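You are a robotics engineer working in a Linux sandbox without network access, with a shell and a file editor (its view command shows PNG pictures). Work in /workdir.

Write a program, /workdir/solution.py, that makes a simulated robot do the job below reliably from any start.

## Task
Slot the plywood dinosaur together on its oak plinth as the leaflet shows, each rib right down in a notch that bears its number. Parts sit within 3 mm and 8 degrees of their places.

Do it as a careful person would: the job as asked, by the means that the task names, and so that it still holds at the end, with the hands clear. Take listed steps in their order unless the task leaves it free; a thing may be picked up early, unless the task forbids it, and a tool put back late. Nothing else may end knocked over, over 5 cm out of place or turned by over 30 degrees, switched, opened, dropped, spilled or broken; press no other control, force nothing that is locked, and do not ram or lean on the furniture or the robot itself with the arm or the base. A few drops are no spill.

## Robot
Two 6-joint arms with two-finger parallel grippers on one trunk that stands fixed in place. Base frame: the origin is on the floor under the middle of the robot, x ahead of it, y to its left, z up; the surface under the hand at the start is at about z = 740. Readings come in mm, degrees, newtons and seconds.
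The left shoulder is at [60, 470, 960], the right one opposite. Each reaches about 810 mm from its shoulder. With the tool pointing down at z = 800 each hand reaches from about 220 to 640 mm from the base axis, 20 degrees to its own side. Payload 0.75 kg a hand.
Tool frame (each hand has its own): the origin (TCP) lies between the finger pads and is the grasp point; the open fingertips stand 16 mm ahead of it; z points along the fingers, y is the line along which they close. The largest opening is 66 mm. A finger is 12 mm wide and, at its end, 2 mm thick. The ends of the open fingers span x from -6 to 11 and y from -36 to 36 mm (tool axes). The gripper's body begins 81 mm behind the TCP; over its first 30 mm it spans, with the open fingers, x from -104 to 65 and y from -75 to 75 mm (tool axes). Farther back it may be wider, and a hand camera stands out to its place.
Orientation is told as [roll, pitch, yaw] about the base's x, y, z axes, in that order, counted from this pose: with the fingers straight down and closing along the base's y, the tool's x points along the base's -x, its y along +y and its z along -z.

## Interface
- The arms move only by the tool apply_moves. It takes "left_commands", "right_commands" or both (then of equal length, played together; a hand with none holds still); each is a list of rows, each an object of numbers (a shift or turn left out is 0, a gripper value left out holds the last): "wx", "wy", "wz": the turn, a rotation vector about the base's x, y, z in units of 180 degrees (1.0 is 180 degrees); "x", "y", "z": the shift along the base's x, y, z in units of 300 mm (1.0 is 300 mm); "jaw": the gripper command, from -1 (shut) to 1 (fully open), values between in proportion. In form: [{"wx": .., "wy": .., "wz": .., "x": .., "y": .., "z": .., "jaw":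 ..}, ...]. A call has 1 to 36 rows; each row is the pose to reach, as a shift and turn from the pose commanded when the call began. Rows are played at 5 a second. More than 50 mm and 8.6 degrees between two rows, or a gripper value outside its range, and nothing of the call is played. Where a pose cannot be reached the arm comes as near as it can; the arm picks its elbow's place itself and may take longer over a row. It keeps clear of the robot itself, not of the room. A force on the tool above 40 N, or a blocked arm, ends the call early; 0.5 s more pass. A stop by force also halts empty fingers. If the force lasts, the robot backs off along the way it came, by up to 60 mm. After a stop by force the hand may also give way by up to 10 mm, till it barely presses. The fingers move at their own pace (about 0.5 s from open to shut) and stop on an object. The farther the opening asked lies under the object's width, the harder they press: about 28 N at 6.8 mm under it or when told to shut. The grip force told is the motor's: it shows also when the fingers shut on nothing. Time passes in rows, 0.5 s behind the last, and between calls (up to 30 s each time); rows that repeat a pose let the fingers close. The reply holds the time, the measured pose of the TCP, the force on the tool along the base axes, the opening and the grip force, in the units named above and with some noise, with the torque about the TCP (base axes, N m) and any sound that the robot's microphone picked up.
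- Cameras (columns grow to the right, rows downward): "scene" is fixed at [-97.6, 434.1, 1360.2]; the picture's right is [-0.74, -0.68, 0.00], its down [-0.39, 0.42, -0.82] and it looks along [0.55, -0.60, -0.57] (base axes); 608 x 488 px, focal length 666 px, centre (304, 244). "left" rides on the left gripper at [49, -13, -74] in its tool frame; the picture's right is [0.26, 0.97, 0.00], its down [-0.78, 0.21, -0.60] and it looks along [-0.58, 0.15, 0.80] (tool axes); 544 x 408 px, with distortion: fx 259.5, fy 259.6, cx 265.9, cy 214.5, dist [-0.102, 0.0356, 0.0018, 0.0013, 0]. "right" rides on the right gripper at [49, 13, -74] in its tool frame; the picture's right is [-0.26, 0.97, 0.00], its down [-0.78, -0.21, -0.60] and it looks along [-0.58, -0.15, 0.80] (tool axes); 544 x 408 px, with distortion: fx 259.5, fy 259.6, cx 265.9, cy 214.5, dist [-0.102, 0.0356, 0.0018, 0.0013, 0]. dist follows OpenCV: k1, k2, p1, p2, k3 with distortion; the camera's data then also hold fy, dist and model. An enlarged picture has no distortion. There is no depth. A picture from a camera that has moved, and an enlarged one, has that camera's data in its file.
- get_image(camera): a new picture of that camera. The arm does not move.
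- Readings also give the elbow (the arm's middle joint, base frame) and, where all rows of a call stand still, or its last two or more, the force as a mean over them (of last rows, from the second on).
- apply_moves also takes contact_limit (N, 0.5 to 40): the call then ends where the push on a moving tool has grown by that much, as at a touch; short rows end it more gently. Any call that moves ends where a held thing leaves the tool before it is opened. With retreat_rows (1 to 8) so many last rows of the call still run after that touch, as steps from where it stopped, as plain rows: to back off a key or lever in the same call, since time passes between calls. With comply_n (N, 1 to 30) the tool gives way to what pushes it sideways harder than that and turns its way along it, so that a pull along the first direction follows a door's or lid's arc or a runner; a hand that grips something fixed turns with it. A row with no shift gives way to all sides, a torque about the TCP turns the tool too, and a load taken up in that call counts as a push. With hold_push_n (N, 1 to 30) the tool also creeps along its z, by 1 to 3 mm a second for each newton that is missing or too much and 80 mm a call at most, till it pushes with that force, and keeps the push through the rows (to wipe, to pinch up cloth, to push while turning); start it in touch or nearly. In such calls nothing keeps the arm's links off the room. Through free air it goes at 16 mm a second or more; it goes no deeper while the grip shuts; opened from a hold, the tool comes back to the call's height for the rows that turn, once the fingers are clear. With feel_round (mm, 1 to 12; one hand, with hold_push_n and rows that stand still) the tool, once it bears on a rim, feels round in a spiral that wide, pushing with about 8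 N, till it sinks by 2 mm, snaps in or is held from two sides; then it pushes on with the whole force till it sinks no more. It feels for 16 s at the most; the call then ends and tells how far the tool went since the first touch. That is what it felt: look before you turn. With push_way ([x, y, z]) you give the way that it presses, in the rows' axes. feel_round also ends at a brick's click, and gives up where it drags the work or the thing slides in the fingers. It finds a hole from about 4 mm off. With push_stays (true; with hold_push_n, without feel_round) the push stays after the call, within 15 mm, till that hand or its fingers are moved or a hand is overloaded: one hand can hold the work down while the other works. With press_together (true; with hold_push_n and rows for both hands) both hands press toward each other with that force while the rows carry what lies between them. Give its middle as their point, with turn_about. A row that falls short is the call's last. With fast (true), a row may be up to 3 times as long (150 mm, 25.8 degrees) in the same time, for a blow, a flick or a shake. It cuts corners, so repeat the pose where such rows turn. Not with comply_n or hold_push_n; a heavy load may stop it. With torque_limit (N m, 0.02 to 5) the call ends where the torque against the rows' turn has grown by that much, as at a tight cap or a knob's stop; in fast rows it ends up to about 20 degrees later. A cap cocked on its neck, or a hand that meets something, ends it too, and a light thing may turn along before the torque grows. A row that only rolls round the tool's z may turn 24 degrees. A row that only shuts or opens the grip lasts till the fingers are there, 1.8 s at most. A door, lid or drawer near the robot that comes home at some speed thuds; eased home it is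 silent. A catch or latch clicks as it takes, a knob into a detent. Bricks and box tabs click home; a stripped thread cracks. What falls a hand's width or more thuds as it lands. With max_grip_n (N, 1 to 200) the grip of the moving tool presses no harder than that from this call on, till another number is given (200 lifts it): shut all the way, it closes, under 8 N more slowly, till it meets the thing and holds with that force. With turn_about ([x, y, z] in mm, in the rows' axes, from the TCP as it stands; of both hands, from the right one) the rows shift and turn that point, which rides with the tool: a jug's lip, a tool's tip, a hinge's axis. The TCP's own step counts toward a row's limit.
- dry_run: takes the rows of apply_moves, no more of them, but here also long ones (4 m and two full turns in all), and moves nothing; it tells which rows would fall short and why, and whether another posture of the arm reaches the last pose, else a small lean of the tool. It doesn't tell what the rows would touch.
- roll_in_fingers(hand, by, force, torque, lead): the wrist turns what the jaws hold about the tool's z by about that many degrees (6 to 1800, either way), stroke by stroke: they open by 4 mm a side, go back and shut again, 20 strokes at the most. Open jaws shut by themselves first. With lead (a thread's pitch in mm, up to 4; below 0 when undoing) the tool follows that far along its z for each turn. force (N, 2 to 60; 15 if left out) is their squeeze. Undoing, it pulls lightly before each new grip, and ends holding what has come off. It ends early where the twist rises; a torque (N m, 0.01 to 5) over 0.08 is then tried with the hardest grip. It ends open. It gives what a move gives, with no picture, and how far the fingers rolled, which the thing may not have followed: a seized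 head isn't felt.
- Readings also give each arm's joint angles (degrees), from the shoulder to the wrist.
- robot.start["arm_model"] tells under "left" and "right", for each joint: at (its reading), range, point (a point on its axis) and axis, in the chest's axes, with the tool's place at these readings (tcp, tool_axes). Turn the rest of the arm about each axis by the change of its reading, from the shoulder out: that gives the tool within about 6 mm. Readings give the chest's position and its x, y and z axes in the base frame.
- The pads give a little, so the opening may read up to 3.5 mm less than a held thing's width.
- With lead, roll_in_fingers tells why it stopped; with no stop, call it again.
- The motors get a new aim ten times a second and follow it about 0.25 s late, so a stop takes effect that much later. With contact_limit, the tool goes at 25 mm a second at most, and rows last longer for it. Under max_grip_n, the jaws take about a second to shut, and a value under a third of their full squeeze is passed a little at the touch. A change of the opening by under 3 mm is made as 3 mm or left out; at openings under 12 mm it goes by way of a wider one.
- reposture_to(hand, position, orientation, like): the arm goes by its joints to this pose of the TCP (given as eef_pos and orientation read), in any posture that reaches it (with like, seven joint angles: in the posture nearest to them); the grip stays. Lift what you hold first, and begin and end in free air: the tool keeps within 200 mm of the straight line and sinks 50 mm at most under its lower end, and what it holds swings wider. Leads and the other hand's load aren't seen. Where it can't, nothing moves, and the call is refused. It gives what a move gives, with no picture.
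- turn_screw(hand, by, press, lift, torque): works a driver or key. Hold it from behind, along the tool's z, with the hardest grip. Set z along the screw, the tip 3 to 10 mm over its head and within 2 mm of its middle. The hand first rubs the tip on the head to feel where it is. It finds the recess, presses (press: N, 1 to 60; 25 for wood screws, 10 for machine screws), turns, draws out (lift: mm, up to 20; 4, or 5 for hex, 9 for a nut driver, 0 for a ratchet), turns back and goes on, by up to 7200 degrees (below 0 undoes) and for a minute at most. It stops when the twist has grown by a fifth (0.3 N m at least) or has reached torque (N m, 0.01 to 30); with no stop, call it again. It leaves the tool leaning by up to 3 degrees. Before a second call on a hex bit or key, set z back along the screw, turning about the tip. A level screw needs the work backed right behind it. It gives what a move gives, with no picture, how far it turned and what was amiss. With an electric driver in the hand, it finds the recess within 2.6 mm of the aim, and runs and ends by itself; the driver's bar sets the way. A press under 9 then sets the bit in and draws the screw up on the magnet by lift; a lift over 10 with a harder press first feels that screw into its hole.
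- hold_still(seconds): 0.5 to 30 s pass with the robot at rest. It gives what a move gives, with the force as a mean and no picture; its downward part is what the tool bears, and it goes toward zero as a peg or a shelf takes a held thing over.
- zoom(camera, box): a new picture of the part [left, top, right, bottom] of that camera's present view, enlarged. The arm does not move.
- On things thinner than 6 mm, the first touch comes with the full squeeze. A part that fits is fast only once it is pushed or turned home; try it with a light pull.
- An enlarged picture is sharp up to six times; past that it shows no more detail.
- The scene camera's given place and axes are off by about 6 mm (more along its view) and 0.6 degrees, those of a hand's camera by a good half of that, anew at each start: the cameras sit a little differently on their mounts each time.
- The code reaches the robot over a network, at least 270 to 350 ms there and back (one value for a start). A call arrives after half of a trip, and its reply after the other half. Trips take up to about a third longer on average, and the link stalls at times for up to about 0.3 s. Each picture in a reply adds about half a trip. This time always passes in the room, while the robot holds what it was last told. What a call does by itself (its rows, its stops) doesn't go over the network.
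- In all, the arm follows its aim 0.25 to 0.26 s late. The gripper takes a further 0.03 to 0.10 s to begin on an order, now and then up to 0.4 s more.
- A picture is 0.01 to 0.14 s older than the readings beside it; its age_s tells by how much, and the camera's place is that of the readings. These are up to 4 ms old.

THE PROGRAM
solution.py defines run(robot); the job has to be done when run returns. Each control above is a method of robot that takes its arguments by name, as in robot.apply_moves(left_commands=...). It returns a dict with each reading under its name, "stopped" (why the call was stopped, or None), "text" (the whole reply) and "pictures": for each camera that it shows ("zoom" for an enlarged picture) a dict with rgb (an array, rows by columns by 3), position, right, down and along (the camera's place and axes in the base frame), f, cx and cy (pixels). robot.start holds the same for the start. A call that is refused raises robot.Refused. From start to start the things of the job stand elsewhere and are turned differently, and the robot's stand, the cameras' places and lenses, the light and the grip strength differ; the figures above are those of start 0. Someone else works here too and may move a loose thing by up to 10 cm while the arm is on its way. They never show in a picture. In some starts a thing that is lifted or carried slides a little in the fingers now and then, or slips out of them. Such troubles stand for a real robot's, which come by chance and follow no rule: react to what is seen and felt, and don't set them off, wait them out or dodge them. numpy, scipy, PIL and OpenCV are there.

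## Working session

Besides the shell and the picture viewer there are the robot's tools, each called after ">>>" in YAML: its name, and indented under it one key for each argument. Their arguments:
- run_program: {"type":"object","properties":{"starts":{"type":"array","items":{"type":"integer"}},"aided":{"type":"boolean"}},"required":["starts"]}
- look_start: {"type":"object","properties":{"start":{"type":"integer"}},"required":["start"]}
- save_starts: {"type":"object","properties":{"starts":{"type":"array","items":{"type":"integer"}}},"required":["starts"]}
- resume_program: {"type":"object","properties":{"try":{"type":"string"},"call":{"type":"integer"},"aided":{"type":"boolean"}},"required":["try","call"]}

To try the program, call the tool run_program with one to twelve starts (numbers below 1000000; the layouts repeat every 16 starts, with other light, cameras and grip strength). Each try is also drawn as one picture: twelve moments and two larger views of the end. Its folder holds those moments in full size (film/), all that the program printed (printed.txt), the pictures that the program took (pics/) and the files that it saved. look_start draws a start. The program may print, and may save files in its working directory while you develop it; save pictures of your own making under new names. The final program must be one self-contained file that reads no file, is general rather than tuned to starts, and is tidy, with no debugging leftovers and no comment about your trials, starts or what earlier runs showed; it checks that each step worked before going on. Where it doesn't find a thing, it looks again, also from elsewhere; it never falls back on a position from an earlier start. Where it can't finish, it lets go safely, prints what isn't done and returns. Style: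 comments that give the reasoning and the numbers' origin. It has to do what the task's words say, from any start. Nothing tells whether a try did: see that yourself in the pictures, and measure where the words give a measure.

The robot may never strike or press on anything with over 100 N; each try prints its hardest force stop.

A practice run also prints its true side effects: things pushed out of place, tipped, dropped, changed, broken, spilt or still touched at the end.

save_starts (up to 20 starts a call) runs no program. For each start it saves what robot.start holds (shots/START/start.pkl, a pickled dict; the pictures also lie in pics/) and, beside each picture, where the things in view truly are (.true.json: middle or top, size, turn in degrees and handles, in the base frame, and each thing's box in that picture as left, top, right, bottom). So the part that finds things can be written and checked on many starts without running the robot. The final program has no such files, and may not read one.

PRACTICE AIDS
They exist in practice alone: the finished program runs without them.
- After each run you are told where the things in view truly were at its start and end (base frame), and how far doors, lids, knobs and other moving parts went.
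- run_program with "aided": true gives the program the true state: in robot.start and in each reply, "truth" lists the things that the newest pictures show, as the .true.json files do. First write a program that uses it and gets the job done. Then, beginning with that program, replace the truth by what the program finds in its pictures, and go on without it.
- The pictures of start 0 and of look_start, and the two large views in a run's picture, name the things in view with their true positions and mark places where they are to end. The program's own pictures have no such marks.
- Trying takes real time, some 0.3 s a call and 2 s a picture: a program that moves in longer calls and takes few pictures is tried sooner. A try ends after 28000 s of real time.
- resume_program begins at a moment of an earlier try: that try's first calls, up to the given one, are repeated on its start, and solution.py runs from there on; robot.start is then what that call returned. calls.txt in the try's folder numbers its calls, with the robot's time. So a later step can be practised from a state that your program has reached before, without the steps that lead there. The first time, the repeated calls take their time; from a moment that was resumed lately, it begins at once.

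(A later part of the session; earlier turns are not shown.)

```bash
cd /workdir; sed -n 420,660p src/60_job.py
```

```text
        needed = SEEN - .03
        for free in (near, wide):
            fit([view], self.things, bodies, free, search=free is wide)
            merit = agreement(view, self.things, bodies, self.plinth)
            print("  agreement %.2f" % merit)  #DEV
            if merit > needed:
                best, needed = [body.local for body in near], merit + .05
            for body, local in zip(near, before):
                body.local = local
            if merit > .7:
                break
        if best is None:
            raise Moved("the plinth is not where it was")
        for body, local in zip(near, best):
            body.local = local
        if spine.part and (place(spine.part.pose, spine.mouths) - place(spine.pose, spine.mouths))[:, 2].max() > 2.5:
            raise Tipped("the backbone has tipped")

    def views_of(self, seats):
        """Two views of the parts in some seats, aslant from the head's and from the tail's side."""
        arm, corners = self.right, corners_of([seat.part for seat in seats])
        middle = (corners.min(0) + corners.max(0)) / 2
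        views = [self.view(arm, corners) for yaw in (-35, 35) if self.look_at(arm, middle, 980, yaw, 30)]
        if not views:
            raise Trouble("the camera cannot get a view of the model")
        self.check_model(views[-1])
        return views

    def check_seat(self, seat, views, last_look=False):
        """Measures how a part sits. One that is off by more than the task allows loses its seat."""
        part, mouth = seat.part, shift(*seat.mouths.mean(0))
        before = part.local
        for slack, search in ((leeway(1, 1.5, mouth), False), (leeway((2, 2, 5), 4, mouth), True)):
            part.local = before
            fit(views, self.things, [part], {part: slack}, search)
            if support(views, self.things, [part])[0] > SEEN - .1:
                break
        else:
            part.local = before
            if not last_look:
                raise Trouble(f"the {part.name} does not show in its seat")
            seat.part = None
            raise Lost(part, f"the {part.name} is not in its seat")
        middle = shift(z=part.solid.box[1, 1] / 2)
        mm, degrees = min((apart(seat.pose @ flip @ middle, part.pose @ middle) for flip in (np.eye(4), FLIP)),
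                          key=lambda off: off[1])
        print("  sits %.1f mm %.1f deg" % (mm, degrees))  #DEV
        if mm > 3 or degrees > 8:   # the task's own limits
            seat.part = None
            raise Trouble(f"the {part.name} sits {mm:.0f} mm and {degrees:.0f} degrees off its place")

    # Slotting parts in.

    def lower(self, arm, seat, target):
        """Lines the part up over a target and lowers it in short steps. Returns how high it stuck."""
        part, grip = arm.held, inverse(arm.held.local)

        def miss():
            return (place(part.pose, seat.mouths) - place(target, seat.mouths)).mean(0)

        arm.move(shift(z=seat.clear + 14) @ target @ grip, pace=10)
        mouth = place(part.local, seat.mouths.mean(0))
        arm.settle(shift(z=seat.clear) @ target @ grip, (0, 0, -12), mouth, seat.within)
        # The arm is soft, about 1.5 N a mm: it falls behind where the part meets something.
        # The last 2.5 mm get less of a push, since the backbone's ends would tip under it.
        x, y, height = miss()
        aimed = height
        while .7 < height < aimed + (5 if height > 2.5 else 2):
            down = np.clip(height, 1.5, 4)
            aimed -= down
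            arm.step((-.7 * x, -.7 * y, -down))
            x, y, height = miss()
            print(" ", (place(inverse(target) @ part.pose, seat.mouths) - seat.mouths).mean(0).round(1), end="")  #DEV
        print(" debt %.1f" % (height - aimed), np.degrees(untwist(inverse(target) @ part.pose)[3:]).round(1))  #DEV
        return height

    def overview(self, arm, seat, flip):
        """The pose from which the hand's camera looks down on a seat, with its load clear of the model."""
        part, spot = arm.held, place(seat.pose, seat.mouths.mean(0))
        yaw = heading(seat.pose @ flip @ inverse(part.local) @ inverse(DOWN))
        height = corners_of(self.on(self.plinth))[:, 2].max() + part.solid.box[1, 1] + 25
        return arm.looking_at(spot, max(height, 930), yaw, 0)

    def insert(self, arm, seat):
        """Checks that the model stands as it did and how the part is held, slots it in, and checks its seat."""
        part = arm.held
        flip = self.way_round(arm, part, inverse(part.local), seat)
        self.travel(arm, self.overview(arm, seat, flip))
        self.check_model(self.view(arm))
        self.inspect(arm)
        if not self.can_seat(arm, seat):
            raise Trouble(f"the {part.name} has slid too far in the fingers")
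        self.travel(arm, shift(z=seat.clear + 25) @ seat.pose @ flip @ inverse(part.local))
        around = place(seat.pose, [(x, y, seat.mouths[0, 2]) for x, y in oblong(50, 50)])
        own = self.view(arm, np.vstack([corners_of([part]), around]))
        fit([own], self.things, [part], {part: leeway((.5, .3, .5), .4, inverse(part.local) @ PAD)})
        self.check_model(own)
        # A joint takes a part that is up to 0.9 mm off; the search beside it widens from try to try.
        seat.tries += 1
        for aside in np.multiply((0, 1, -1), min(.35 + .35 * seat.tries, 1.4)):
            stuck = self.lower(arm, seat, seat.pose @ flip @ shift(y=aside))
            if stuck < 3:
                break
            arm.move(shift(z=seat.clear + 8 - stuck) @ arm.pose, pace=6, touching=True)
        else:
            raise Trouble(f"the {part.name} sticks {stuck:.0f} mm over its seat")
        arm.held, seat.part = None, part
        part.parent, part.local = seat.parent, seat.local @ flip
        self.back_off(arm)
        view = self.view(arm, np.vstack([corners_of([part]), around]))
        self.check_model(view)
        self.check_seat(seat, [view])

    def holder(self):
        return next((arm for arm in self.arms if arm.held), None)

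    def part_for(self, seat):
        """The nearest part of the seat's kind that has no seat yet; one that has fallen comes first."""
        seated = [other.part for other in self.seats]
        parts = [part for part in [*self.parts, self.backbone] if part.name == seat.name and part not in seated]
        return min(parts, key=lambda part: (part.parent is not None, apart(part.pose, seat.pose)[0]))

    def fill(self, seat):
        """Gets a part into the seat, or makes sure of the one in it, going on from wherever the last attempt ended."""
        if seat.part:
            return self.check_seat(seat, self.views_of([seat]), last_look=True)
        if not self.holder():
            self.pick(self.part_for(seat), seat)
        for _ in range(4):
            if self.can_seat(self.holder(), seat):
                return self.insert(self.holder(), seat)
            self.hand_over(self.holder(), seat)
        raise Trouble(f"no grip on the {seat.name} suits its seat")

    # Putting things right.

    def press_home(self):
        """Grips a part that sits between the legs and pushes the tipped backbone back down with it."""
        arm, spine = self.right, self.seats[2]
        if arm.held:
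            self.hand_over(arm, next(seat for seat in self.seats if not seat.part))
        self.stand_by(self.left)
        parts = [seat.part for seat in self.seats[2:] if seat.part and abs(seat.local[0, 3]) < LEG_PITCH / 1.5]
        cost, part, grip = min(((self.pick_cost(arm, part, grip), part, grip)
                                for part in parts for grip in seating_grips(part.name)), key=lambda option: option[0])
        if cost == np.inf:
            raise Trouble("there is no way to press the backbone home")
        self.travel(arm, part.pose @ grip @ shift(z=-STANDOFF), AJAR)
        self.take(arm, part, grip, leeway(1, .5, grip @ PAD))
        # 6 mm beyond the seat make a push of about 9 N.
        spot = place(inverse(spine.part.pose), arm.tip)
        arm.step(place(spine.pose, spot) - arm.tip - (0, 0, 6))
        spine.part.local = spine.local
        self.back_off(arm)

    def recover(self, trouble):
        """Gets the hands into free air after a step has failed, and looks for what is amiss."""
        for arm in self.arms:
            if not arm.held and clearance(arm.bodies[:2], self.things) < 15:
                self.back_off(arm)
        if isinstance(trouble, Moved):
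            self.find_plinth()
        elif isinstance(trouble, Tipped):
            self.press_home()
        elif self.holder():
            self.inspect(self.holder())
        else:
            for arm in self.arms:
                self.stand_by(arm, gap=66)
            # A part that lies loose may have been pushed meanwhile, so it is looked for every time.
            for part in [*self.parts, self.backbone]:
                if part.parent is None:
                    self.find_part(part)

    def insist(self, step, *arguments):
        """Does a step; while it fails, recovers and tries it anew."""
        trouble = None
        for _ in range(8):
            try:
                if trouble:
                    self.recover(trouble)
                return step(*arguments)
            except Trouble as new:
                trouble = new
                print(f"Setback: {trouble}.")
                print("   !! trouble at", SPY.n)  #DEV
        raise trouble

    def review(self):
        """Measures the finished model, half by half, and goes back to any part that does not sit well."""
        for seats in (self.seats[:10], self.seats[10:]):
            views = self.insist(self.views_of, seats)
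            for seat in seats:
                try:
                    self.check_seat(seat, views)
                except Trouble as trouble:
                    print(f"Setback: {trouble}.")
                    self.insist(self.fill, seat)

    def put_down(self, arm):
        """Lowers the part onto the table between the racks, where there is most room, and lets go."""
        part = arm.held
        others = [body for body in self.things if body is not part]
        spots = np.linspace(*(place(rack.pose, (-70, 0, 0)) for rack in self.racks.values()), 14)
        poses = [shift(*spot) @ pointing(yaw, lean) for spot in spots for yaw in range(0, 360, 30) for lean in (0, 45)]
        poses = [shift(z=self.table - corners_of(self.loaded(arm, pose))[:, 2].min()) @ pose for pose in poses]
        room, pose = max(((clearance(self.loaded(arm, pose), others), pose) for pose in poses if arm.works_at(pose)),
                         key=lambda option: option[0], default=(0, None))
        if room < 5:
            raise Trouble(f"there is no place to put the {part.name} down")
        self.travel(arm, shift(z=20) @ pose)
        arm.move(pose, pace=6, touching=True)
        part.hang_on(None)
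        arm.held = None
        self.back_off(arm)

    def leave(self):
        """Ends with empty hands, well clear of everything."""
        for arm in self.arms:
            if arm.held:
                self.put_down(arm)
        for arm in self.arms:
            self.stand_by(arm, height=1060)


def run(robot):
    """Builds the dinosaur, and ends with empty hands clear of it whether that has worked or not."""
    job = Job(robot)
    try:
        job.prepare()
        for seat in job.seats:
            job.insist(job.fill, seat)
        job.review()
        print("The dinosaur is complete.")
    except (Trouble, robot.Refused) as trouble:
        print(f"The dinosaur is not complete: {trouble}.")
        print("Not in place:", ", ".join(seat.name for seat in job.seats if not seat.part) or "see above")
    try:
        job.leave()
    except (Trouble, robot.Refused) as trouble:
        print(f"The hands may not be clear: {trouble}.")
```

```bash
cd /workdir; cat src/40_arm.py; cat dev/t26.py dev/off.py dev/spy.py dev/full.py
```

```text
# ---------------------------------------------------------------- the arms

DOWN = turn(y=180)   # fingers straight down, closing along y, the camera on the side of -x
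JOINTS = [0, 1, 3, 4, 5, 6]   # the third of the seven readings is a dummy
HAND = 216.0         # from the wrist's centre to the fingertips
# Upper arm and forearm add up to 606 mm. This much leaves the elbow bent by 22 degrees; nearer to
# straight, making up for sag and friction would ask for poses out of reach.
REACH = 595.0
UPPER_ARM, FOREARM = 306.0, 300.0   # between the axes of the robot's arm model
CRANK = np.radians(11.2)   # by this the upper arm stands ahead of the shoulder's reading


class Stopped(Trouble):
    """An arm has met with too much force, or could not go on."""


class Lost(Trouble):
    """A part has fallen; it is booked where it was last."""

    def __init__(self, part, text):
        super().__init__(text)
        self.part = part
        part.hang_on(None)


def pointing(yaw=0.0, lean=0.0):
    """The tool turned about the vertical, with its wrist leaning to the camera's side."""
    return turn(z=yaw) @ turn(y=-lean) @ DOWN


def leaned(pose, way, allowed):
    """The tool's pose, leaned about the fingertips till it points within an angle of a direction."""
    tip, axis = place(pose, (0, 0, TIP)), np.cross(pose[:3, 2], way)
    sine = np.linalg.norm(axis) + 1e-9
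    excess = np.arctan2(sine, pose[:3, 2] @ way) - allowed
    return pose if excess < 0 else shift(*tip) @ twist([0, 0, 0, *axis * excess / sine]) @ shift(*-tip) @ pose


def drawn_in(pose, centre, radius):
    """The tool's pose, leaned till the wrist is within a sphere."""
    way = place(pose, (0, 0, TIP)) - centre
    far = np.linalg.norm(way)
    return leaned(pose, way, np.arccos(np.clip((far ** 2 + HAND ** 2 - radius ** 2) / (2 * far * HAND), -1, 1)))


def direction(bearing, pitch):
    return np.array([np.sin(pitch) * np.cos(bearing), np.sin(pitch) * np.sin(bearing), np.cos(pitch)])


def wrist_of(pose):
    return place(pose, (0, 0, TIP - HAND))


def gripper_bodies(hand, gap):
    fingers = [Body(lump, shift(y=way * gap / 2) @ np.diag([1, way, 1, 1]), hand)
               for lump in FINGER for way in (1, -1)]
    return fingers + [Body(lump, np.eye(4), hand) for lump in GRIPPER]


def gripper_at(pose, gap):
    return gripper_bodies(Body(None, pose), gap)


def camera_pose(picture):
    return frame(picture["position"], [picture[axis] for axis in ("right", "down", "along")])


class Arm:
    """An arm that is told and tells true poses: it makes up for the errors of its readings and for friction."""

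    def __init__(self, robot, side):
        self.robot, self.side, self.partner = robot, side, None
        self.way = 1 if side == "left" else -1
        start = robot.start
        model, chest = start["arm_model"][side], frame(start["chest position"], start["chest axes"])
        self.zero, self.limits = np.radians(model["at"])[JOINTS], np.radians(model["range"])[JOINTS]
        self.pivots = place(chest, np.array(model["point"])[JOINTS])
        self.axes = np.array(model["axis"])[JOINTS] @ chest[:3, :3].T
        self.axes /= np.linalg.norm(self.axes, axis=1, keepdims=True)
        self.tool = chest @ frame(model["tcp"], model["tool_axes"])
        # The readings' errors: zeros of the joints, a twist of the base, a twist of the tool.
        self.errors = np.zeros(18)
        # Friction stops each joint short of its aim by its play, on the side toward which it was last
        # dragged. The sag is what the tool misses beyond that.
        self.play, self.dragged, self.sag = np.zeros((3, 6))
        self.lens = start["pictures"][side]
        self.held, self.shut, self.mount = None, False, np.eye(4)
        self.read(start)
        self.aim = self.reading
        self.mount = self.told_mount = inverse(self.reading) @ camera_pose(self.lens)
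        self.rebuild()

    def chain(self, angles):
        """The tool's pose as it would be read at these joint angles, and its Jacobian."""
        pose, pivots, axes = np.eye(4), [], []
        for pivot, axis, angle in zip(self.pivots, self.axes, angles - self.zero):
            pivots.append(place(pose, pivot))
            axes.append(pose[:3, :3] @ axis)
            joint = twist([0, 0, 0, *axis * angle])
            joint[:3, 3] = pivot - joint[:3, :3] @ pivot
            pose = pose @ joint
        pose = pose @ self.tool
        return pose, np.hstack([np.cross(axes, pose[:3, 3] - pivots), axes]).T

    def unchain(self, pose, angles):
        """The joint angles near the given ones at which pose would be read, or None."""
        scale = np.repeat([1, 200], 3)   # a turn counts as the way of the wrist, 200 mm behind the TCP
        for _ in range(40):
            reached, slopes = self.chain(angles)
            miss, slopes = step_to(pose, reached) * scale, slopes * scale[:, None]
            if np.abs(miss).max() < .01:
                return angles
            change = np.linalg.solve(slopes.T @ slopes + 4 * np.eye(6), slopes.T @ miss)
            angles = angles + change / max(1, np.abs(change).max() / .3)
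        return None

    def true_pose(self, angles):
        return twist(self.errors[6:12]) @ self.chain(angles + self.errors[:6])[0] @ twist(self.errors[12:])

    def posture(self, pose):
        """The bearing of the wrist from the shoulder, and how far upper arm and forearm are bent from
        upright. They are nearly alike in length, so each leaves the line to the wrist by the same angle."""
        way = wrist_of(pose) - self.pivots[1]
        bend = np.arccos(min(np.linalg.norm(way) / (UPPER_ARM + FOREARM), 1))
        pitch = np.arctan2(np.hypot(*way[:2]), way[2])
        return np.arctan2(way[1], way[0]), pitch - bend, pitch + bend

    def eased(self, pose):
        """The pose, leaned by as little as brings it within reach, with the shoulder 2 degrees
        and the wrist 5 degrees short of their limits."""
        base, limits = twist(self.errors[6:12]), self.limits[:, 1] + self.errors[:6]
        lowest = limits[1] + CRANK - np.radians(2)
        pose = drawn_in(inverse(base) @ pose, self.pivots[1], REACH)
        for _ in range(3):
            bearing, upper, fore = self.posture(pose)
            if upper > lowest:
                pose = drawn_in(pose, self.pivots[1] + UPPER_ARM * direction(bearing, lowest), FOREARM)
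            pose = leaned(pose, direction(bearing, fore), limits[4] - np.radians(5))
        return base @ pose

    def angles_for(self, pose):
        """Joint readings for a true pose (eased), with the elbow up and the wrist bent downward; or None."""
        bare = inverse(twist(self.errors[6:12])) @ self.eased(pose) @ inverse(twist(self.errors[12:]))
        (bearing, upper, fore), sense = self.posture(bare), np.sign(self.axes[0, 2])
        angles = np.r_[sense * bearing, upper - CRANK, fore - upper + CRANK, 0, 0, 0]
        wrist = (inverse(self.chain(angles)[0]) @ bare)[:3, :3]
        angles[3:] = (sense * np.arctan2(wrist[1, 2], wrist[0, 2]), np.arctan2(np.hypot(*wrist[:2, 2]), wrist[2, 2]),
                      sense * np.arctan2(wrist[2, 1], -wrist[2, 0]))
        angles = self.unchain(bare, angles)
        if angles is None:
            return None
        angles = angles - self.errors[:6]
        return angles if ((angles > self.limits[:, 0] + .02) & (angles < self.limits[:, 1] - .02)).all() else None

    def reaches(self, pose, ease=.01):
        """Whether the arm gets there, eased by so many degrees at most. It does not count if small moves
        would swing a joint round: with the wrist bent by under 15 degrees, or within 140 mm of the base's axis.
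        The fingertips stay 100 mm ahead of that axis, so that the gripper, 75 mm each way, clears its own arm."""
        wrist, tip = (point[:2] - self.pivots[0, :2] for point in (wrist_of(pose), place(pose, (0, 0, TIP))))
        if apart(self.eased(pose), pose)[1] > ease or np.linalg.norm(wrist) < 140 or tip[0] < 100:
            return False
        angles = self.angles_for(pose)
        return angles is not None and angles[4] > np.radians(15)

    def works_at(self, pose, ease=.01):
        """Whether the arm gets there, and from there straight up to 1050 mm, which clears the model."""
        return self.reaches(pose, ease) and self.reaches(shift(z=max(1050 - pose[2, 3], 0)) @ pose, ease + 30)

    def limb_at(self, pose, gap):
        """The gripper at a pose (eased), then the forearm and the upper arm."""
        pose = self.eased(pose)
        bearing, upper, fore = self.posture(pose)
        elbow = shift(*self.pivots[1] + UPPER_ARM * direction(bearing, upper)) @ turn(z=np.degrees(bearing))
        links = [Body(LIMB, elbow @ turn(y=pitch)) for pitch in np.degrees([fore, upper + np.pi])]
        return gripper_at(pose, gap) + links

    def read(self, reply):
        reading = shift(*reply[f"{self.side}_eef_pos"])
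        reading[:3, :3] = Rotation.from_euler("xyz", reply[f"{self.side}_orientation"], True).as_matrix()
        self.angles = np.radians(reply[f"{self.side}_joint angles"])[JOINTS]
        self.gap = reply[f"{self.side}_finger_gap"]
        self.note(reading @ DOWN)

    def note(self, reading):
        """Takes in the tool's pose, which is read more finely than the joints are."""
        fine = self.unchain(reading, self.angles)
        self.reading, self.angles = reading, self.angles if fine is None else fine
        self.rebuild()

    def rebuild(self):
        """Sets up the gripper's bodies anew, so that earlier views keep theirs."""
        self.hand = Body(None, self.true_pose(self.angles))
        self.camera = Body(None, self.mount, self.hand)
        self.bodies = gripper_bodies(self.hand, self.gap)
        if self.held:
            self.held.parent = self.hand

    @property
    def pose(self):
        return self.hand.pose

    @property
    def tip(self):
        return place(self.pose, (0, 0, TIP))

    def bearing(self, point):
        """The direction from the shoulder to a point, in degrees."""
        x, y = np.subtract(point[:2], self.pivots[0, :2])
        return np.degrees(np.arctan2(y, x))

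    def plan(self, goals, pace):
        """Joint angles along straight lines through the goals."""
        path, at = [], self.pose
        for goal in goals:
            for pose in line(at, goal, pace, 7):
                angles = self.angles_for(pose)
                if angles is None:
                    raise Trouble(f"the {self.side} arm cannot reach {pose[:3, 3].round()}")
                path.append(angles)
            at = goal
        return path

    def flows(self, goals):
        """Whether the arm gets through the goals with no joint turning by over 25 degrees in a row."""
        try:
            return np.abs(np.diff([self.angles, *self.plan(goals, 40)], axis=0)).max() < np.radians(25)
        except Trouble:
            return False

    def send(self, aims, gap=None, **options):
        """Plays poses, given as the robot reads them, as rows just within its 50 mm and 8.6 degrees."""
        poses = [pose for start, end in zip([self.aim, *aims], aims) for pose in line(start, end, 48, 8.4)]
        for first in range(0, len(poses), 36):
            rows = []
            for pose in poses[first:first + 36]:
                six = step_to(pose, self.aim) / np.repeat([300, np.pi], 3)
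                rows.append(dict(zip(("x", "y", "z", "wx", "wy", "wz"), map(float, six))))
                if gap is not None:
                    rows[-1]["jaw"], self.shut = gap / 33 - 1, gap == 0
            reply = self.robot.apply_moves(**{f"{self.side}_commands": rows}, **options)
            self.aim = pose
            self.read(reply)
            self.partner.read(reply)
            # A call that is stopped or falls short leaves the robot's own aim where the arm is.
            stop = reply["stopped"] or next((text for name, text in reply.items() if "out of reach" in name), None)
            if stop:
                self.aim, self.dragged, self.sag = self.reading, np.zeros(6), np.zeros(6)
            if self.held and self.gap < PLY / 2:
                part, self.held = self.held, None
                raise Lost(part, f"the {part.name} has slipped from the {self.side} hand")
            if stop:
                raise Stopped(f"the {self.side} arm was stopped: {stop}")

    def led(self, angles):
        """The aim that leaves the joints at these angles, but for the sag. The shoulder's
        friction grows with its load, and so with how far out the wrist is."""
        load = np.ones(6)
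        load[1] = np.linalg.norm((wrist_of(self.chain(angles)[0]) - self.pivots[0])[:2]) / 500
        return angles + self.play * load * self.dragged

    def follow(self, path, gap=None):
        """Goes through joint angles. The aim of each joint leads by its play,
        so that joints which turn back start with the others."""
        aims = []
        for last, angles in zip([self.angles, *path], path):
            self.dragged = np.clip(self.dragged + (angles - last) / np.radians(.06), -1, 1)
            for point in ([angles] if aims else [last, angles]):
                aims.append(stepped(self.chain(self.led(point))[0], self.sag))
        self.send(aims, gap)

    def move(self, *goals, pace=40, gap=None, touching=False):
        """Goes through true poses, pace mm a row, and eases off at the end so as not to overshoot.
        Unless something may be touched, what is left of the way corrects the sag."""
        *path, last, end = self.angles, *self.plan(goals, pace)
        self.follow([*path, last][1:] + [last + share * (end - last) for share in (.6, .9, 1)], gap)
        if not touching:
            self.expect(goals[-1])
            self.sag = step_to(self.aim, self.chain(self.led(self.angles))[0])

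    def expect(self, goal):
        """Sag and friction leave the tool about a centimetre off; 30 mm or 10 degrees mean it is held up."""
        if np.any(np.greater(apart(self.eased(goal), self.pose), (30, 10))):
            raise Stopped(f"the {self.side} arm is held up on its way to {goal[:3, 3].round()}")

    def settle(self, goal, way, point, within):
        """Comes in along a short way till a point, given in the tool's frame, stops within so many mm
        of that line. Friction leaves a joint anywhere in its play unless it always comes from the same
        side, so every joint takes a run-up. That repeats to 0.7 mm, so each miss can correct the next aim."""
        end, start = (self.plan([pose], np.inf)[-1] for pose in (goal, shift(*np.negative(way)) @ goal))
        run_up = np.copysign(np.maximum(np.abs(end - start), np.radians([.25, .6, .8, .4, .6, .4])), end - start)
        misses = []
        for gain in [.8] + [.5] * 9:
            self.follow([end - share * run_up for share in (1, 1, .75, .5, .25, 0, 0)])
            self.expect(goal)
            miss = place(self.eased(goal), point) - place(self.pose, point)
            print(" %.1f" % np.linalg.norm(miss), end="")  #DEV
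            if np.linalg.norm(np.cross(miss, way)) < within * np.linalg.norm(way) and np.linalg.norm(miss) < 2:
                return
            self.sag += gain * step_to(self.chain(end)[0], self.reading)
            misses.append(np.linalg.norm(miss))
            if len(misses) > 2 and min(misses[-3:]) > 5:
                raise Stopped(f"something is in the {self.side} hand's way")

    def step(self, way):
        """Shifts the aim, 6 mm a row at most. While the arm goes on in the same direction, friction
        stays as it is and the tool follows within 0.5 mm, unless it meets something."""
        aims = line(self.aim, shift(*way) @ self.aim, 6, 1)
        self.send(aims + aims[-1:])

    def find_play(self):
        """Turns all joints forth and back in free air, and sees how far they lag."""
        start, lags = self.angles, []
        for way in (-1, 1, -1):
            angles = start + way * np.radians([1, 2.5, -2.5, 1.5, 1.5, 1.5])
            self.send(line(self.aim, self.chain(angles)[0], 5, 2))
            lags.append(angles - self.angles)
        self.play, self.dragged = np.ones(6), np.ones(6)
        self.play = np.abs(lags[2] - lags[1]) / 2 / (self.led(start) - start)
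        # Part of the lag fades at rest, most of all in the light joints. And too little lead
        # only leaves a joint short, while too much makes it turn back once more.
        self.play *= (.7, .9, .45, .6, .3, .5)
        self.dragged = np.sign(angles - start)
        self.sag = step_to(self.aim, self.chain(self.led(self.angles))[0])

    def grip(self, gap, force=200):
        """Sets the opening and the most that the fingers may press; the arm holds still meanwhile.
        The jolt of the pads on a part that cannot give way may stop the first call."""
        try:
            self.send([self.aim] * 3, gap, max_grip_n=force)
        except Stopped:
            self.send([self.aim] * 3, gap, max_grip_n=force)

    def box_around(self, points):
        """The part of the camera's picture that shows the points, in the picture's own shape."""
        lens, size = self.lens, np.array(self.lens["rgb"].shape[1::-1], float)
        local = place(inverse(self.camera.pose), points)
        flat = np.clip(local[:, :2] / np.maximum(local[:, 2:], 20), -1.3, 1.3)
        square = (flat ** 2).sum(1, keepdims=True)
        bent = flat * (1 + lens["dist"][0] * square + lens["dist"][1] * square ** 2)
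        pixels = np.clip(bent * lens["f"] + (lens["cx"], lens["cy"]), 0, size)
        span = size * np.clip((np.ptp(pixels, axis=0) / size).max() + .08, 1 / 6, 1)
        corner = np.clip((pixels.min(0) + pixels.max(0) - span) / 2, 0, size - span)
        return [*corner, *(corner + span)]

    def looking_at(self, point, height, yaw, lean):
        """The tool's pose, at a height, that has a point amid the picture's half that the fingers leave free."""
        pose = shift(z=height) @ pointing(yaw, lean)
        camera = pose @ self.mount
        sight = camera[:3, :3] @ (0, -.36, .93)
        seen = camera[:3, 3] + sight * (point[2] - camera[2, 3]) / sight[2]
        return shift(*(point - seen)) @ pose


def run(robot):
    global SPY,REC
    SPY=robot=Spy(robot); REC=True; out=_sys.stdout; _sys.stdout=open('log.txt','w',buffering=1)
    b=load('/workdir/runs/054_start160/s16.pkl'); L,R=b.left,b.right; SPY.n=644; b.barred=[]; b.wall=b.racks[R].pose[1,3]-TABLE_END
    for a in (L,R): a.read(robot.start); a.shut=False; a.aim=a.reading; a.dragged=np.zeros(6); a.sag=np.zeros(6)
    part=b.part_for(b.seats[16]); part.hang_on(None); part.local=shift(z=80)@part.local
    try:
        b.recover(Lost(part,'slipped'))
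        for k in (16,17,18):
            print('=== seat',k); b.insist(b.fill,b.seats[k]); print('=== ok at',robot.n)
        b.review(); b.leave(); msg='done'
    except Exception as e: _tb.print_exc(file=_sys.stdout); save(b,'fail.pkl'); msg=repr(e)
    _sys.stdout=out; print(msg)
# offline loader
import glob
exec(''.join(open(f).read() for f in sorted(glob.glob('/workdir/src/*.py'))))
exec(open('/workdir/dev/spy.py').read())
def rect(view,pose,x0,x1,z0,z1,k=8,y=0):
    X,Z=np.meshgrid(np.arange(x0,x1,1/k)+.5/k,np.arange(z1,z0,-1/k)-.5/k)
    P=place(inverse(view.camera.pose)@pose,np.dstack([X,np.full_like(X,y),Z]))
    return np.uint8(np.clip(cv2.remap(view.rgb,np.float32(view.pixels(P)),None,cv2.INTER_CUBIC),0,255))
def grid(im,x0,x1,z0,z1,k,step=10):
    im=im.copy(); o=im.copy()
    for x in range(int(np.ceil(x0/step))*step,int(x1),step):
        cv2.line(o,(int((x-x0)*k),0),(int((x-x0)*k),im.shape[0]),(0,255,255),1); cv2.putText(im,str(x),(int((x-x0)*k)+1,12),0,.4,(255,255,0),1)
    for z in range(int(np.ceil(z0/step))*step,int(z1),step):
        cv2.line(o,(0,int((z1-z)*k)),(im.shape[1],int((z1-z)*k)),(0,255,255),1); cv2.putText(im,str(z),(1,int((z1-z)*k)-2),0,.4,(255,255,0),1)
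    return cv2.addWeighted(im,.75,o,.25,0)
def poly(im,pts,x0,z1,k,c=(255,0,0)):
    p=np.int32(np.c_[(np.array(pts)[:,0]-x0)*k-.5,(z1-np.array(pts)[:,1])*k-.5]*16); cv2.polylines(im,[p],True,c,1,cv2.LINE_AA,4); return im
def plot(x,y,w=270,h=260,lines=True,title=''):
    x=np.array(x,float);y=np.array(y,float); im=np.full((h,w,3),255,np.uint8)
    P=np.int32(np.c_[(x-x.min())/(np.ptp(x)+1e-9)*(w-20)+10,h-20-(y-y.min())/(np.ptp(y)+1e-9)*(h-45)])
    if lines: cv2.polylines(im,[P],False,(200,120,0),1,cv2.LINE_AA)
    for p in P: cv2.circle(im,tuple(map(int,p)),2,(0,0,200),-1)
    cv2.putText(im,'%s y %.2f..%.2f'%(title,y.min(),y.max()),(2,12),0,.42,(0,0,0)); cv2.putText(im,'x %.2f..%.2f'%(x.min(),x.max()),(2,h-4),0,.42,(0,0,0)); cv2.rectangle(im,(0,0),(w-1,h-1),(0,0,0))
    return im

# ================= DEV ONLY =================
import pickle as _pk, time as _tm, os as _os, sys as _sys, traceback as _tb
np.set_printoptions(precision=2,suppress=True,linewidth=200)
class Spy:
    def __init__(s,robot,n=0):
        s.r=robot; s.start=robot.start; s.Refused=robot.Refused; s.n=n; s.t=robot.start.get('t',0); s.last=robot.start; s.z=0; s.log=[]
    def __getattr__(s,k):
        if k.startswith('__'): raise AttributeError(k)
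        f=getattr(s.r,k)
        def g(**kw):
            r=f(**kw); s.n+=1; s.t=r.get('t',s.t)
            if 't' in r and 'left_force' in r: s.last=r
            if k=='zoom': s.z+=1
            s.log.append((s.n,k,{a:b for a,b in r.items() if a not in ('pictures','text') and (a!='truth' or k=='zoom')}))
            if r.get('stopped'): print('   !! stopped:',r['stopped'])
            for key in r:
                if 'leant' in key or 'out of reach' in key: print('   !!',s.n,key,r[key])
            if 'sound' in r['text'] or 'heard' in r['text']: print('   !! ',[l for l in r['text'].split('\n') if 'sound' in l or 'heard' in l])
            return r
        return g
    def __getstate__(s): return dict(n=s.n)
    def __setstate__(s,d): s.__dict__.update(d)
SPY=None; DRAW=False; REC=False; _k=[0]
_vi=View.__init__
def _init(s,*a): _vi(s,*a); s.index=SPY.z-1+('zoom' in SPY.start['pictures']) if SPY else None; s.tag=TAG
View.__init__=_init; TAG=_os.urandom(4).hex()
def overlay(view,scene,bodies,k=2):
    im=cv2.resize(np.uint8(view.rgb),None,fx=k,fy=k,interpolation=cv2.INTER_CUBIC)
    for e in visible_edges([view],scene,bodies,.06):
        ok=e.matches(1)[1][:,0]>.15
        for u,c,o in zip((e.pixels+.5)*k-.5,e.clear,ok):
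            cv2.circle(im,(int(u[0]*16),int(u[1]*16)),9*k,((0,255,0) if o else (255,0,0)) if c else (0,160,255),-1,cv2.LINE_AA,4)
    return im
def snap(name,view,scene,bodies,k=1):
    cv2.imwrite('o%03d_%s.jpg'%(SPY.n if SPY else 0,name.replace(' ','')),overlay(view,scene,bodies,k)[...,::-1],[cv2.IMWRITE_JPEG_QUALITY,92])
_fit=fit
def fit(views,scene,bodies,free,search=False):
    who=_sys._getframe(1).f_code.co_name
    if REC and who!='sight': save((views,scene,bodies,free,search),'fits/%03d_%s.pkl'%(_k[0]+1,who),False)
    t=_tm.time(); b0={b:b.local for b in free}; g=_fit(views,scene,bodies,free,search); _k[0]+=1
    s='  fit%d@%d %s%s'%(_k[0],SPY.n if SPY else 0,who,' S' if search else '')
    for b in list(free)[:1 if who=='check_model' else 2]:
        d=untwist(inverse(b0[b])@b.local); s+=' | %s d=%s %s'%(b.name,d[:3].round(1),np.degrees(d[3:]).round(1))
    s+=' sup '+' '.join('%.2f/%d'%support([v],scene,bodies) for v in views)
    if who!='sight': print(s)
    if DRAW:
        for i,v in enumerate(views): snap('f%d_%d_%s'%(_k[0],i,list(free)[0].name),v,scene,bodies)
    return g
def _named():
    d={k:v for k,v in globals().items() if isinstance(v,(Board,Lump)) or (isinstance(v,type) and v.__module__==Board.__module__)}
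    d.update({'S'+k:v for k,v in SHAPES.items()}); d.update({'F%d'%i:v for i,v in enumerate(FINGER)}); d.update({'G%d'%i:v for i,v in enumerate(GRIPPER)}); d['SPY']=SPY
    return d
def save(obj,name,rgb=True):
    _os.makedirs(_os.path.dirname(name) or '.',exist_ok=True)
    ids={id(v):k for k,v in _named().items() if v is not None}
    class P(_pk.Pickler):
        def persistent_id(s,o): return ids.get(id(o))
        def reducer_override(s,o):
            if isinstance(o,View):
                st=dict(vars(o)); st['rgb']=np.uint8(st['rgb']) if rgb else None; return (object.__new__,(View,),st)
            if type(o).__module__==Board.__module__ and not isinstance(o,(type,BaseException)): return (object.__new__,(type(o),),vars(o))
            return NotImplemented
    with open(name,'wb') as f: P(f).dump((SPY.n if SPY else 0,obj))
def load(name):
    d=_named()
    class U(_pk.Unpickler):
        def persistent_load(s,k): return d.get(k)
    n,obj=U(open(name,'rb')).load()
    if SPY: SPY.n=n
    import gc
    for o in (obj[0] if '/fits/' in name else gc.get_objects()):
        if isinstance(o,View):
            if o.rgb is None:
                import glob
                o.rgb=cv2.imread(sorted(glob.glob(_os.path.dirname(_os.path.dirname(name))+'/pics/*zoom.png'),key=lambda f:int(f.split('/')[-1].split('_')[0]))[o.index])[...,::-1]
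            o.rgb=np.float32(o.rgb)
    return obj
def show_pose(M): return '%s %s'%(M[:3,3].round(1),np.degrees(untwist(M)[3:]).round(1))
def run(robot):
    global SPY,REC
    SPY=robot=Spy(robot); t=_tm.time(); REC=True
    out=_sys.stdout; _sys.stdout=open('log.txt','w',buffering=1); k=-1
    b=Job(robot)
    try:
        b.prepare()
        print('survey',robot.n,'calls',robot.t,'s; real',_tm.time()-t,''.join(p.name[-1] for p in b.parts),show_pose(b.plinth.pose))
        b.shots=[]; b.sightings=[]; save(b,'s0.pkl'); print('saved 0 at',robot.n)
        for k,seat in enumerate(b.seats):
            print('=== seat',k,seat.name); b.insist(b.fill,seat); save(b,'s%d.pkl'%(k+1)); print('saved',k+1,'at',robot.n,'t',robot.t)
        print('=== review'); b.review(); b.leave(); msg='done'
    except Exception as e:
        _tb.print_exc(file=_sys.stdout); msg='TROUBLE seat %d: %r'%(k,e); save(b,'fail.pkl')
        robot.hold_still(seconds=2)
        for c,box in (('left',[0,0,544,408]),('right',[0,0,544,408]),('scene',[0,0,608,488])): robot.zoom(camera=c,box=box)
    _pk.dump(robot.log,open('replies.pkl','wb'))
    print(msg,'at',robot.n); _sys.stdout=out; print(msg[:150],'at',robot.n,'real %.0f'%(_tm.time()-t))
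```

```bash
cd /workdir; ls runs | tail -15; ls runs/*057*172* 2>/dev/null | head -50
```

```text
054_start169
054_start170
054_start171
055_start160
056_start160
057_start172
057_start173
057_start174
057_start175
057_start176
057_start177
057_start178
057_start179
057_start180
057_start181
calls.txt
fail.pkl
film
film.png
fits
log.txt
pics
printed.txt
r279.pkl
r518.pkl
r519.pkl
r520.pkl
r62.pkl
replies.pkl
s1.pkl
s2.pkl
s3.pkl
s4.pkl
s5.pkl
s6.pkl
s7.pkl
solution.py
```

```bash
cd /workdir; cat dev/drops2.py; sed -n '/=== seat 7/,$p' runs/057_start172/log.txt | cut -c1-420 | head -70
```

```text
def run(robot):
    global SPY,REC
    SPY=robot=Spy(robot); t=_tm.time(); REC=True
    out=_sys.stdout; _sys.stdout=open('log.txt','w',buffering=1)
    b=Job(robot); rng=np.random.default_rng(int(abs(robot.start['left_force'][0])*1000+robot.start['left_eef_pos'][0]*10)); res=[]
    plan=set(rng.choice(19,4,replace=False)); armed=[False]
    fol=Arm.follow
    def follow(s,path,gap=None):
        if armed[0] and s.held and len(path)>5 and _sys._getframe(2).f_code.co_name=='travel':
            armed[0]=False; fol(s,path[:min(rng.integers(3,8),len(path)-2)],gap); p=s.held; s.held=None
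            print('DROP',p.name,s.side,corners_of([p]).mean(0).round(),'at',robot.n); p.hang_on(None); s.send([s.aim]*4,20); s.send([s.aim]*3,0); raise Lost(p,'test drop')
        return fol(s,path,gap)
    Arm.follow=follow
    ins=Job.recover; count=[0]
    def recover(s,tr):
        count[0]+=1
        if count[0]>5: raise RuntimeError('gave up: %s'%tr)
        save(b,'r%d.pkl'%robot.n); return ins(s,tr)
    Job.recover=recover
    try:
        b.prepare(); b.shots=[]; b.sightings=[]
        for k,seat in enumerate(b.seats):
            print('=== seat',k,seat.name); armed[0]=k in plan; count[0]=0
            b.insist(b.fill,seat); res.append('+' if k in plan else '.')
            save(b,'s%d.pkl'%(k+1)); print('saved',k+1,'at',robot.n,'t',robot.t)
            if k==max(plan) and k<17: break
    except Exception as e:
        _tb.print_exc(file=_sys.stdout,limit=-2); res.append('X '+repr(e)[:90]); save(b,'fail.pkl'); print('saved fail at',robot.n)
        robot.zoom(camera='scene',box=[0,0,608,488])
    _pk.dump(robot.log,open('replies.pkl','wb'))
    _sys.stdout=out; print(''.join(res),'real %.0f'%(_tm.time()-t))
=== seat 7 rib 5
 choose 4.500000000000001 11 13 of 33
 pick left 6.0 [392. 158. 746.] [19.6 -0.  41. ] [-155.9    0.    90. ]
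  fit151@449 take S | rib 5 d=[0.2 0.3 0.5] [0.2 0.  0.1] sup 0.97/62
 2.4 0.5 take miss 22 [ 0.6  1.4 -0.2] take miss 22 [ 0.4 -0.3 -0.6]
  [0.3 0.1 3.7]  [ 0.5 -0.2  8.3]  [ 0.7 -0.7 13.7]  [ 0.6 -0.6 19.3]
 hand over 0
  fit152@464 take S | rib 5 d=[-1.3  0.1  0. ] [ 0.   0.2 -0. ] sup 0.85/88
 2.1 0.4 take miss 22 [ 0.2 -0.1  0.3] take miss 22 [ 0.2 -0.  -0.7]
  fit153@474 check_model | plinth d=[-0.1  0.1 -0.4] [ 0.   0.  -0.1] sup 0.90/846
  agreement 0.87
  fit154@477 inspect S | rib 5 d=[ 2.5  0.3 -0.1] [ 0.1 -0.4 -0. ] sup 0.94/181
  fit155@477 inspect | rib 5 d=[-1.5 -0.1  0.4] [-0.  -0.1 -0.3] |  d=[-0.6 -1.3 -0.3] [-0.  -0.   0.1] sup 0.97/258 0.93/176
  fit156@479 insert | rib 5 d=[-0.   0.1 -0.1] [ 0.  -0.  -0.1] sup 0.73/88
  fit157@479 check_model | plinth d=[ 0.3 -0.1  0.5] [ 0.  -0.   0.1] sup 0.82/416
  agreement 0.83
 4.2 1.4 1.0  [ 0.3 -0.5 22.3]  [ 0.3 -0.6 19. ]  [ 0.  -1.1 15.1]  [ 0.2 -0.7 11. ]  [0.1 0.6 7.2]  [1.6 2.3 5.9]  [3.3 3.  5.7] debt 6.8 [ 0.8 -1.   0.1]
 5.4 2.4 2.5 2.1 1.2  [-1.4 -0.8 20.1]  [-0.  -0.1 19.5]  [ 1.2  0.5 14.7]  [ 0.3  0.  10.6]  [ 0.8 -0.   6.2]  [2.5 1.  5.9]  [3.1 2.4 5.7] debt 8.7 [ 0.5 -1.2 -0.1]
 5.7 0.9 1.1 0.8  [ 0.6  0.5 21.2]  [ 0.5  0.2 18.7]  [ 0.4 -0.1 14.9]  [ 0.4 -0.3 11.1]  [ 0.8 -0.4  7.6]  [ 2.2 -0.   5.9]  [2.6 0.3 5.7] debt 8.1 [ 0.3 -1.  -0. ]
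Setback: the rib 5 sticks 6 mm over its seat.
   !! trouble at 518
Setback: the left arm has no way to [ 296.  106. 1035.].
   !! trouble at 519
Setback: the left arm has no way to [ 296.  107. 1035.].
   !! trouble at 520
Setback: the left arm has no way to [ 296.  107. 1035.].
   !! trouble at 520
Setback: the left arm has no way to [ 296.  107. 1035.].
   !! trouble at 520
Setback: the left arm has no way to [ 296.  107. 1035.].
   !! trouble at 520
Traceback (most recent call last):
  File "solution.py", line 1912, in insist
    self.recover(trouble)
    ~~~~~~~~~~~~^^^^^^^^^
  File "solution.py", line 2068, in recover
    if count[0]>5: raise RuntimeError('gave up: %s'%tr)
                   ^^^^^^^^^^^^^^^^^^^^^^^^^^^^^^^^^^^^
RuntimeError: gave up: the left arm has no way to [ 296.  107. 1035.]
saved fail at 520
```

```bash
cd /workdir; ls runs/057_start172/film runs/057_start172/pics | tail -32; sed -n 470,525p runs/057_start172/calls.txt | cut -c1-150; cat src/20_kit.py
```

```text
438_zoom.json
438_zoom.png
451_zoom.json
451_zoom.png
453_zoom.json
453_zoom.png
466_zoom.json
466_zoom.png
477_zoom.json
477_zoom.png
479_zoom.json
479_zoom.png
480_zoom.json
480_zoom.png
483_zoom.json
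483_zoom.png
497_zoom.json
497_zoom.png
500_zoom.json
500_zoom.png
515_zoom.json
515_zoom.png
525_zoom.json
525_zoom.png
528_zoom.json
528_zoom.png
529_zoom.json
529_zoom.png
531_zoom.json
531_zoom.png
574_zoom.json
574_zoom.png
470 1104.2 s apply_moves
471 1105.8 s apply_moves
472 1108.5 s apply_moves
473 1112.0 s apply_moves
474 1112.4 s zoom
475 1121.0 s apply_moves
476 1121.4 s zoom
477 1121.9 s zoom
478 1125.2 s apply_moves
479 1125.6 s zoom
480 1127.9 s apply_moves
481 1130.4 s apply_moves
482 1132.8 s apply_moves
483 1135.2 s apply_moves
484 1136.5 s apply_moves
485 1137.7 s apply_moves
486 1138.9 s apply_moves
487 1140.1 s apply_moves
488 1141.4 s apply_moves
489 1142.7 s apply_moves
490 1143.9 s apply_moves
491 1146.3 s apply_moves
492 1148.2 s apply_moves
493 1150.7 s apply_moves
494 1153.2 s apply_moves
495 1155.7 s apply_moves
496 1158.1 s apply_moves
497 1160.5 s apply_moves
498 1161.8 s apply_moves
499 1163.0 s apply_moves
500 1164.2 s apply_moves
501 1165.6 s apply_moves
502 1166.8 s apply_moves
503 1168.0 s apply_moves
504 1169.2 s apply_moves
505 1171.7 s apply_moves
506 1173.6 s apply_moves
507 1176.0 s apply_moves
508 1178.6 s apply_moves
509 1181.0 s apply_moves
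510 1183.5 s apply_moves
511 1184.8 s apply_moves
512 1186.0 s apply_moves
513 1187.2 s apply_moves
514 1188.4 s apply_moves
515 1189.7 s apply_moves
516 1190.9 s apply_moves
517 1192.1 s apply_moves
518 1194.6 s apply_moves
519 1197.0 s apply_moves
520 1199.5 s apply_moves
521 1200.6 s zoom
# ---------------------------------------------------------------- the kit, as measured in close-ups

PLY = 6.0            # thickness of every part
SLOT = 3.3           # half the width of every slot and notch
LEG_PITCH = 66.0     # mortises, and the notches under the backbone, from the middle
SUNK = 12.0          # depth of the racks' slots and of the mortises
FLIP = turn(z=180)   # all parts but the backbone look the same when turned round
RACK_SLOTS = np.arange(-120, 121, 30)
SLOTS = [shift(x, 0, -SUNK) @ turn(z=90) for x in RACK_SLOTS]   # how the parts stand in a rack
# The backbone's notches from head to tail, for ribs 1 to 7, ribs 7 to 1 and the two spikes.
NOTCHES = np.r_[np.arange(-143, 144, 22), 169, 195]
RISE = [29, 34, 41, 49.4, 57.4, 63.75, 67.1]
FLOORS = np.r_[RISE, RISE[::-1], 23.8, 21.4]
TOOTH = 11.0         # height of the teeth over the notches' floors


def mirrored(half):
    return [*half, *[(-x, z) for x, z in half[::-1] if x > 0]]


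def oblong(x, y):
    return [(-x, -y), (x, -y), (x, y), (-x, y)]


def rib_outline(size):
    """An arch with a slot in its crown and a plate on top; all its measures grow evenly with its number."""
    width, slot, crest = 16 + 5 * size, 18 + 6 * size, 23 + 3 * size
    neck, plate = slot + 14, 9.5 + size / 2
    return mirrored([(0, neck + crest), (plate, neck + .66 * crest), (plate, neck + .36 * crest), (7, neck),
                     (.55 * width, neck - 4), (.9 * width, 19 + 5 * size), (width, 9 + 3 * size),
                     (.62 * width + 7.1, 0), (.62 * width - 1.4, 0), (.65 * width - 1.5, 2 + 3 * size),
                     (.43 * width, 5 + 5 * size), (5.4, slot - 13), (SLOT, slot - 10), (SLOT, slot)])


def backbone_outline():
    """From the snout along the back to the tail's tip, and home along the belly. Notches have 3 mm chamfers."""
    def notch(at, floor, fore, aft, way):
        return [(at - 6, fore), (at - SLOT, fore - 3 * way), (at - SLOT, floor),
                (at + SLOT, floor), (at + SLOT, aft - 3 * way), (at + 6, aft)]

    def back(at):
        return np.interp(at, np.r_[-166, NOTCHES, 212], np.r_[34.5, FLOORS + TOOTH, 30])

    points = [(-217.5, 21), (-200.8, 34.5), (-182.8, 39), (-166.3, 34.5)]
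    for at, floor in zip(NOTCHES, FLOORS):
        points += notch(at, floor, back(at - 6), back(at + 6), 1)
    points += [(212, 30), (236, 37.5), (216, 15.3), (192, 7), (169, 8.7), (143, 11.3), (121, 14), (99, 17)]
    belly = [(77, 20.5), *notch(LEG_PITCH, 34, 23.3, 21.7, -1)[::-1], (55, 24.5), (33, 28.2), (11, 30)]
    points += mirrored(belly) + [(-99, 17), (-121, 14), (-143, 11.3), (-166.8, 8.3)]
    return points + [(-178.8, 2.5), (-208.8, .5), (-211.5, 7), (-195.5, 11.3), (-215.5, 12.3)]


SHAPES = {f"rib {size}": Board(rib_outline(size), PLY) for size in range(1, 8)}
SHAPES["leg frame"] = Board(mirrored([(SLOT, 88), (SLOT, 97), (5.8, 100), (20, 100), (34, 86), (40, 58), (38, 12),
                                      (37, 0), (21, 0), (20, 12), (22, 48), (14, 66), (0, 70)]), PLY)
SHAPES["spike"] = Board(mirrored([(8, 38), (27.7, 62), (15, 22), (15, 0), (5.4, 0), (5.4, 9), (SLOT, 12), (SLOT, 22)]),
                        PLY)
BACKBONE = Board(backbone_outline(), PLY)
PLINTH = Board(mirrored([(148, -60), (160, -48), (160, 48), (148, 60)]), 22, True,
               [((x - 3.5, y - 9.5), (x + 3.5, y + 9.5)) for x, y in oblong(LEG_PITCH, 29)], OAK, OAK_SIDE, 3)
RACK = Board(oblong(140, 55), 18, True, [((x - 3.4, -46), (x + 3.4, 46)) for x in RACK_SLOTS], STAINED, RIM, 3)
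STAND = Board(oblong(85, 25), 6, True, (), STAINED, RIM, 3)
UPRIGHT = Board([(-24, 0), (24, 0), (16, 45), (-16, 45)], PLY, face=STAINED)

# The gripper in its tool frame. A finger is given for y > 0, with its pad at y = 0.
TIP = 16.0
PAD = shift(3.6, 0, TIP)   # midway between the fingers' ends


def sections(*levels):
    """The corners of oblong cross sections, each given as z, its range of x and its range of y."""
    return [(x, y, z) for z, across, thick in levels for y in thick for x in across]


FINGER = [Lump(sections((TIP, (-1.36, 8.65), (0, 1.56)), (-14, (-11.8, 14.6), (2.85, 15.1))),
               [(0, 1), (2, 3), (0, 2), (1, 3), (0, 4), (1, 5), (2, 6), (3, 7)]),
          Lump(sections((-14, (-11.8, 14.6), (2.85, 15.1)), (-33, (-20, 18.5), (4.5, 23.5)))),
          Lump(sections((-33, (-20, 18.5), (4.5, 23.5)), (-50, (-29, 27), (6.5, 26)), (-75, (-22, 18), (7, 26))))]
GRIPPER = [Lump(sections((near, across, (-half, half)), (far, across, (-half, half))))
           for near, far, across, half in ((-75, -102, (-26, 18), 75),      # rail
                                           (-75, -96, (18, 65), 25),        # camera
                                           (-95, -142, (-120, -26), 25),    # housing opposite the camera
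                                           (-102, -230, (-42, 25), 38))]    # wrist
LIMB = Lump(sections((0, (-40, 40), (-40, 40)), (300, (-40, 40), (-40, 40))))   # forearm or upper arm, along z
```

```bash
cd /workdir; grep -h "debt" runs/05[2467]*/log.txt | python3 -c "
import sys,re
n=0
for l in sys.stdin:
    n+=1
print(n)"; grep -n "debt" runs/05[2467]*/log.txt runs/04[6-9]*/log.txt runs/05[01]*/log.txt | python3 -c "
import sys,re
for l in sys.stdin:
    m=re.findall(r'\[([^\]]*)\]',l)
    h=float(m[-2].split()[-1]) if len(m)>1 else 0
    if h>=3: print(l.split(':')[0][5:17],l.split(':')[1],' | '.join(' '.join(x.split()) for x in m[-6:]))
"
```

```text
594
052_start142 30 0.5 0.4 12. | 0.5 0.2 7.1 | 0.1 0.2 4.8 | -0.8 -1. 4.6 | -0.9 -2.1 4.6 | -0.5 0.3 -0.2
052_start142 31 -0.5 -1.1 16.1 | -0.9 -2.2 16.2 | -0.6 0.7 -0.2
052_start142 32 -0. 0.1 9.3 | -0. 0.3 4.9 | -0.2 -0.1 4.3 | -0.6 -1.2 4.2 | -0.3 0.2 -0.3
052_start142 145 -0.4 -0.5 19.7 | -1. 0.8 18.2 | -0.3 -1.2 10.3 | -0.3 -0.2 8.7 | -0.2 0.9 7.8 | 0.3 0.1 0.4
052_start147 29 -0.4 -0.1 11.7 | -0.4 -0.1 8. | -0.3 -0.2 4. | -1.7 0.5 3.2 | -3.1 1.2 3.2 | 0.2 1.4 -0.
052_start147 30 -1.5 0.7 13.5 | 0.1 -0.7 7. | 0.4 -0.8 3.2 | -0.3 0. 3.1 | -0.9 0.2 3. | -0. 0.4 0.1
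054_start152 294 0.2 0. 15. | 0.1 0. 10.4 | -0.1 0.3 5.4 | 0.5 0.1 3.4 | 2.8 0.1 3.2 | 0.1 -0.7 0.3
054_start167 53 0.3 1.2 12.2 | 0.8 2.3 12. | 0.3 -0.1 0.3
054_start167 54 0.1 -0.2 12.2 | 0.5 1.8 11.8 | 1.7 3.5 10.8 | 0.5 -0.8 0.2
057_start172 225 0. -1.1 15.1 | 0.2 -0.7 11. | 0.1 0.6 7.2 | 1.6 2.3 5.9 | 3.3 3. 5.7 | 0.8 -1. 0.1
057_start172 226 1.2 0.5 14.7 | 0.3 0. 10.6 | 0.8 -0. 6.2 | 2.5 1. 5.9 | 3.1 2.4 5.7 | 0.5 -1.2 -0.1
057_start172 227 0.4 -0.1 14.9 | 0.4 -0.3 11.1 | 0.8 -0.4 7.6 | 2.2 -0. 5.9 | 2.6 0.3 5.7 | 0.3 -1. -0.
057_start174 83 1.5 0.8 12.3 | 2. 1. 12.1 | 0.1 -0.4 0.1
057_start178 251 0.4 -0.1 18. | -0.2 -0.4 13.4 | -0.2 -0.4 10. | -0.4 -0.5 6.7 | -3.3 -0.9 6.3 | -0.2 1. 0.5
057_start178 252 -0.8 -0.7 15.1 | 0.6 0.2 11.1 | -0.4 0.3 8.2 | -1.2 0.5 6.3 | -3.5 -0.4 6.1 | -0.2 1.5 -0.
057_start178 253 -0.1 -0.7 15.8 | -1. -0.9 12.6 | -1.8 -0.7 9.8 | -0.8 -0.1 6.4 | -2.5 -0.2 5.9 | -0.3 1.2 0.6
057_start181 158 0.8 -0.6 15.8 | 0.3 0.3 16. | 0. -0.3 0.
051_start2/l 31 0.2 -1.2 12.7 | -0.2 -1.9 12.5 | -0.4 0. -0.1
```

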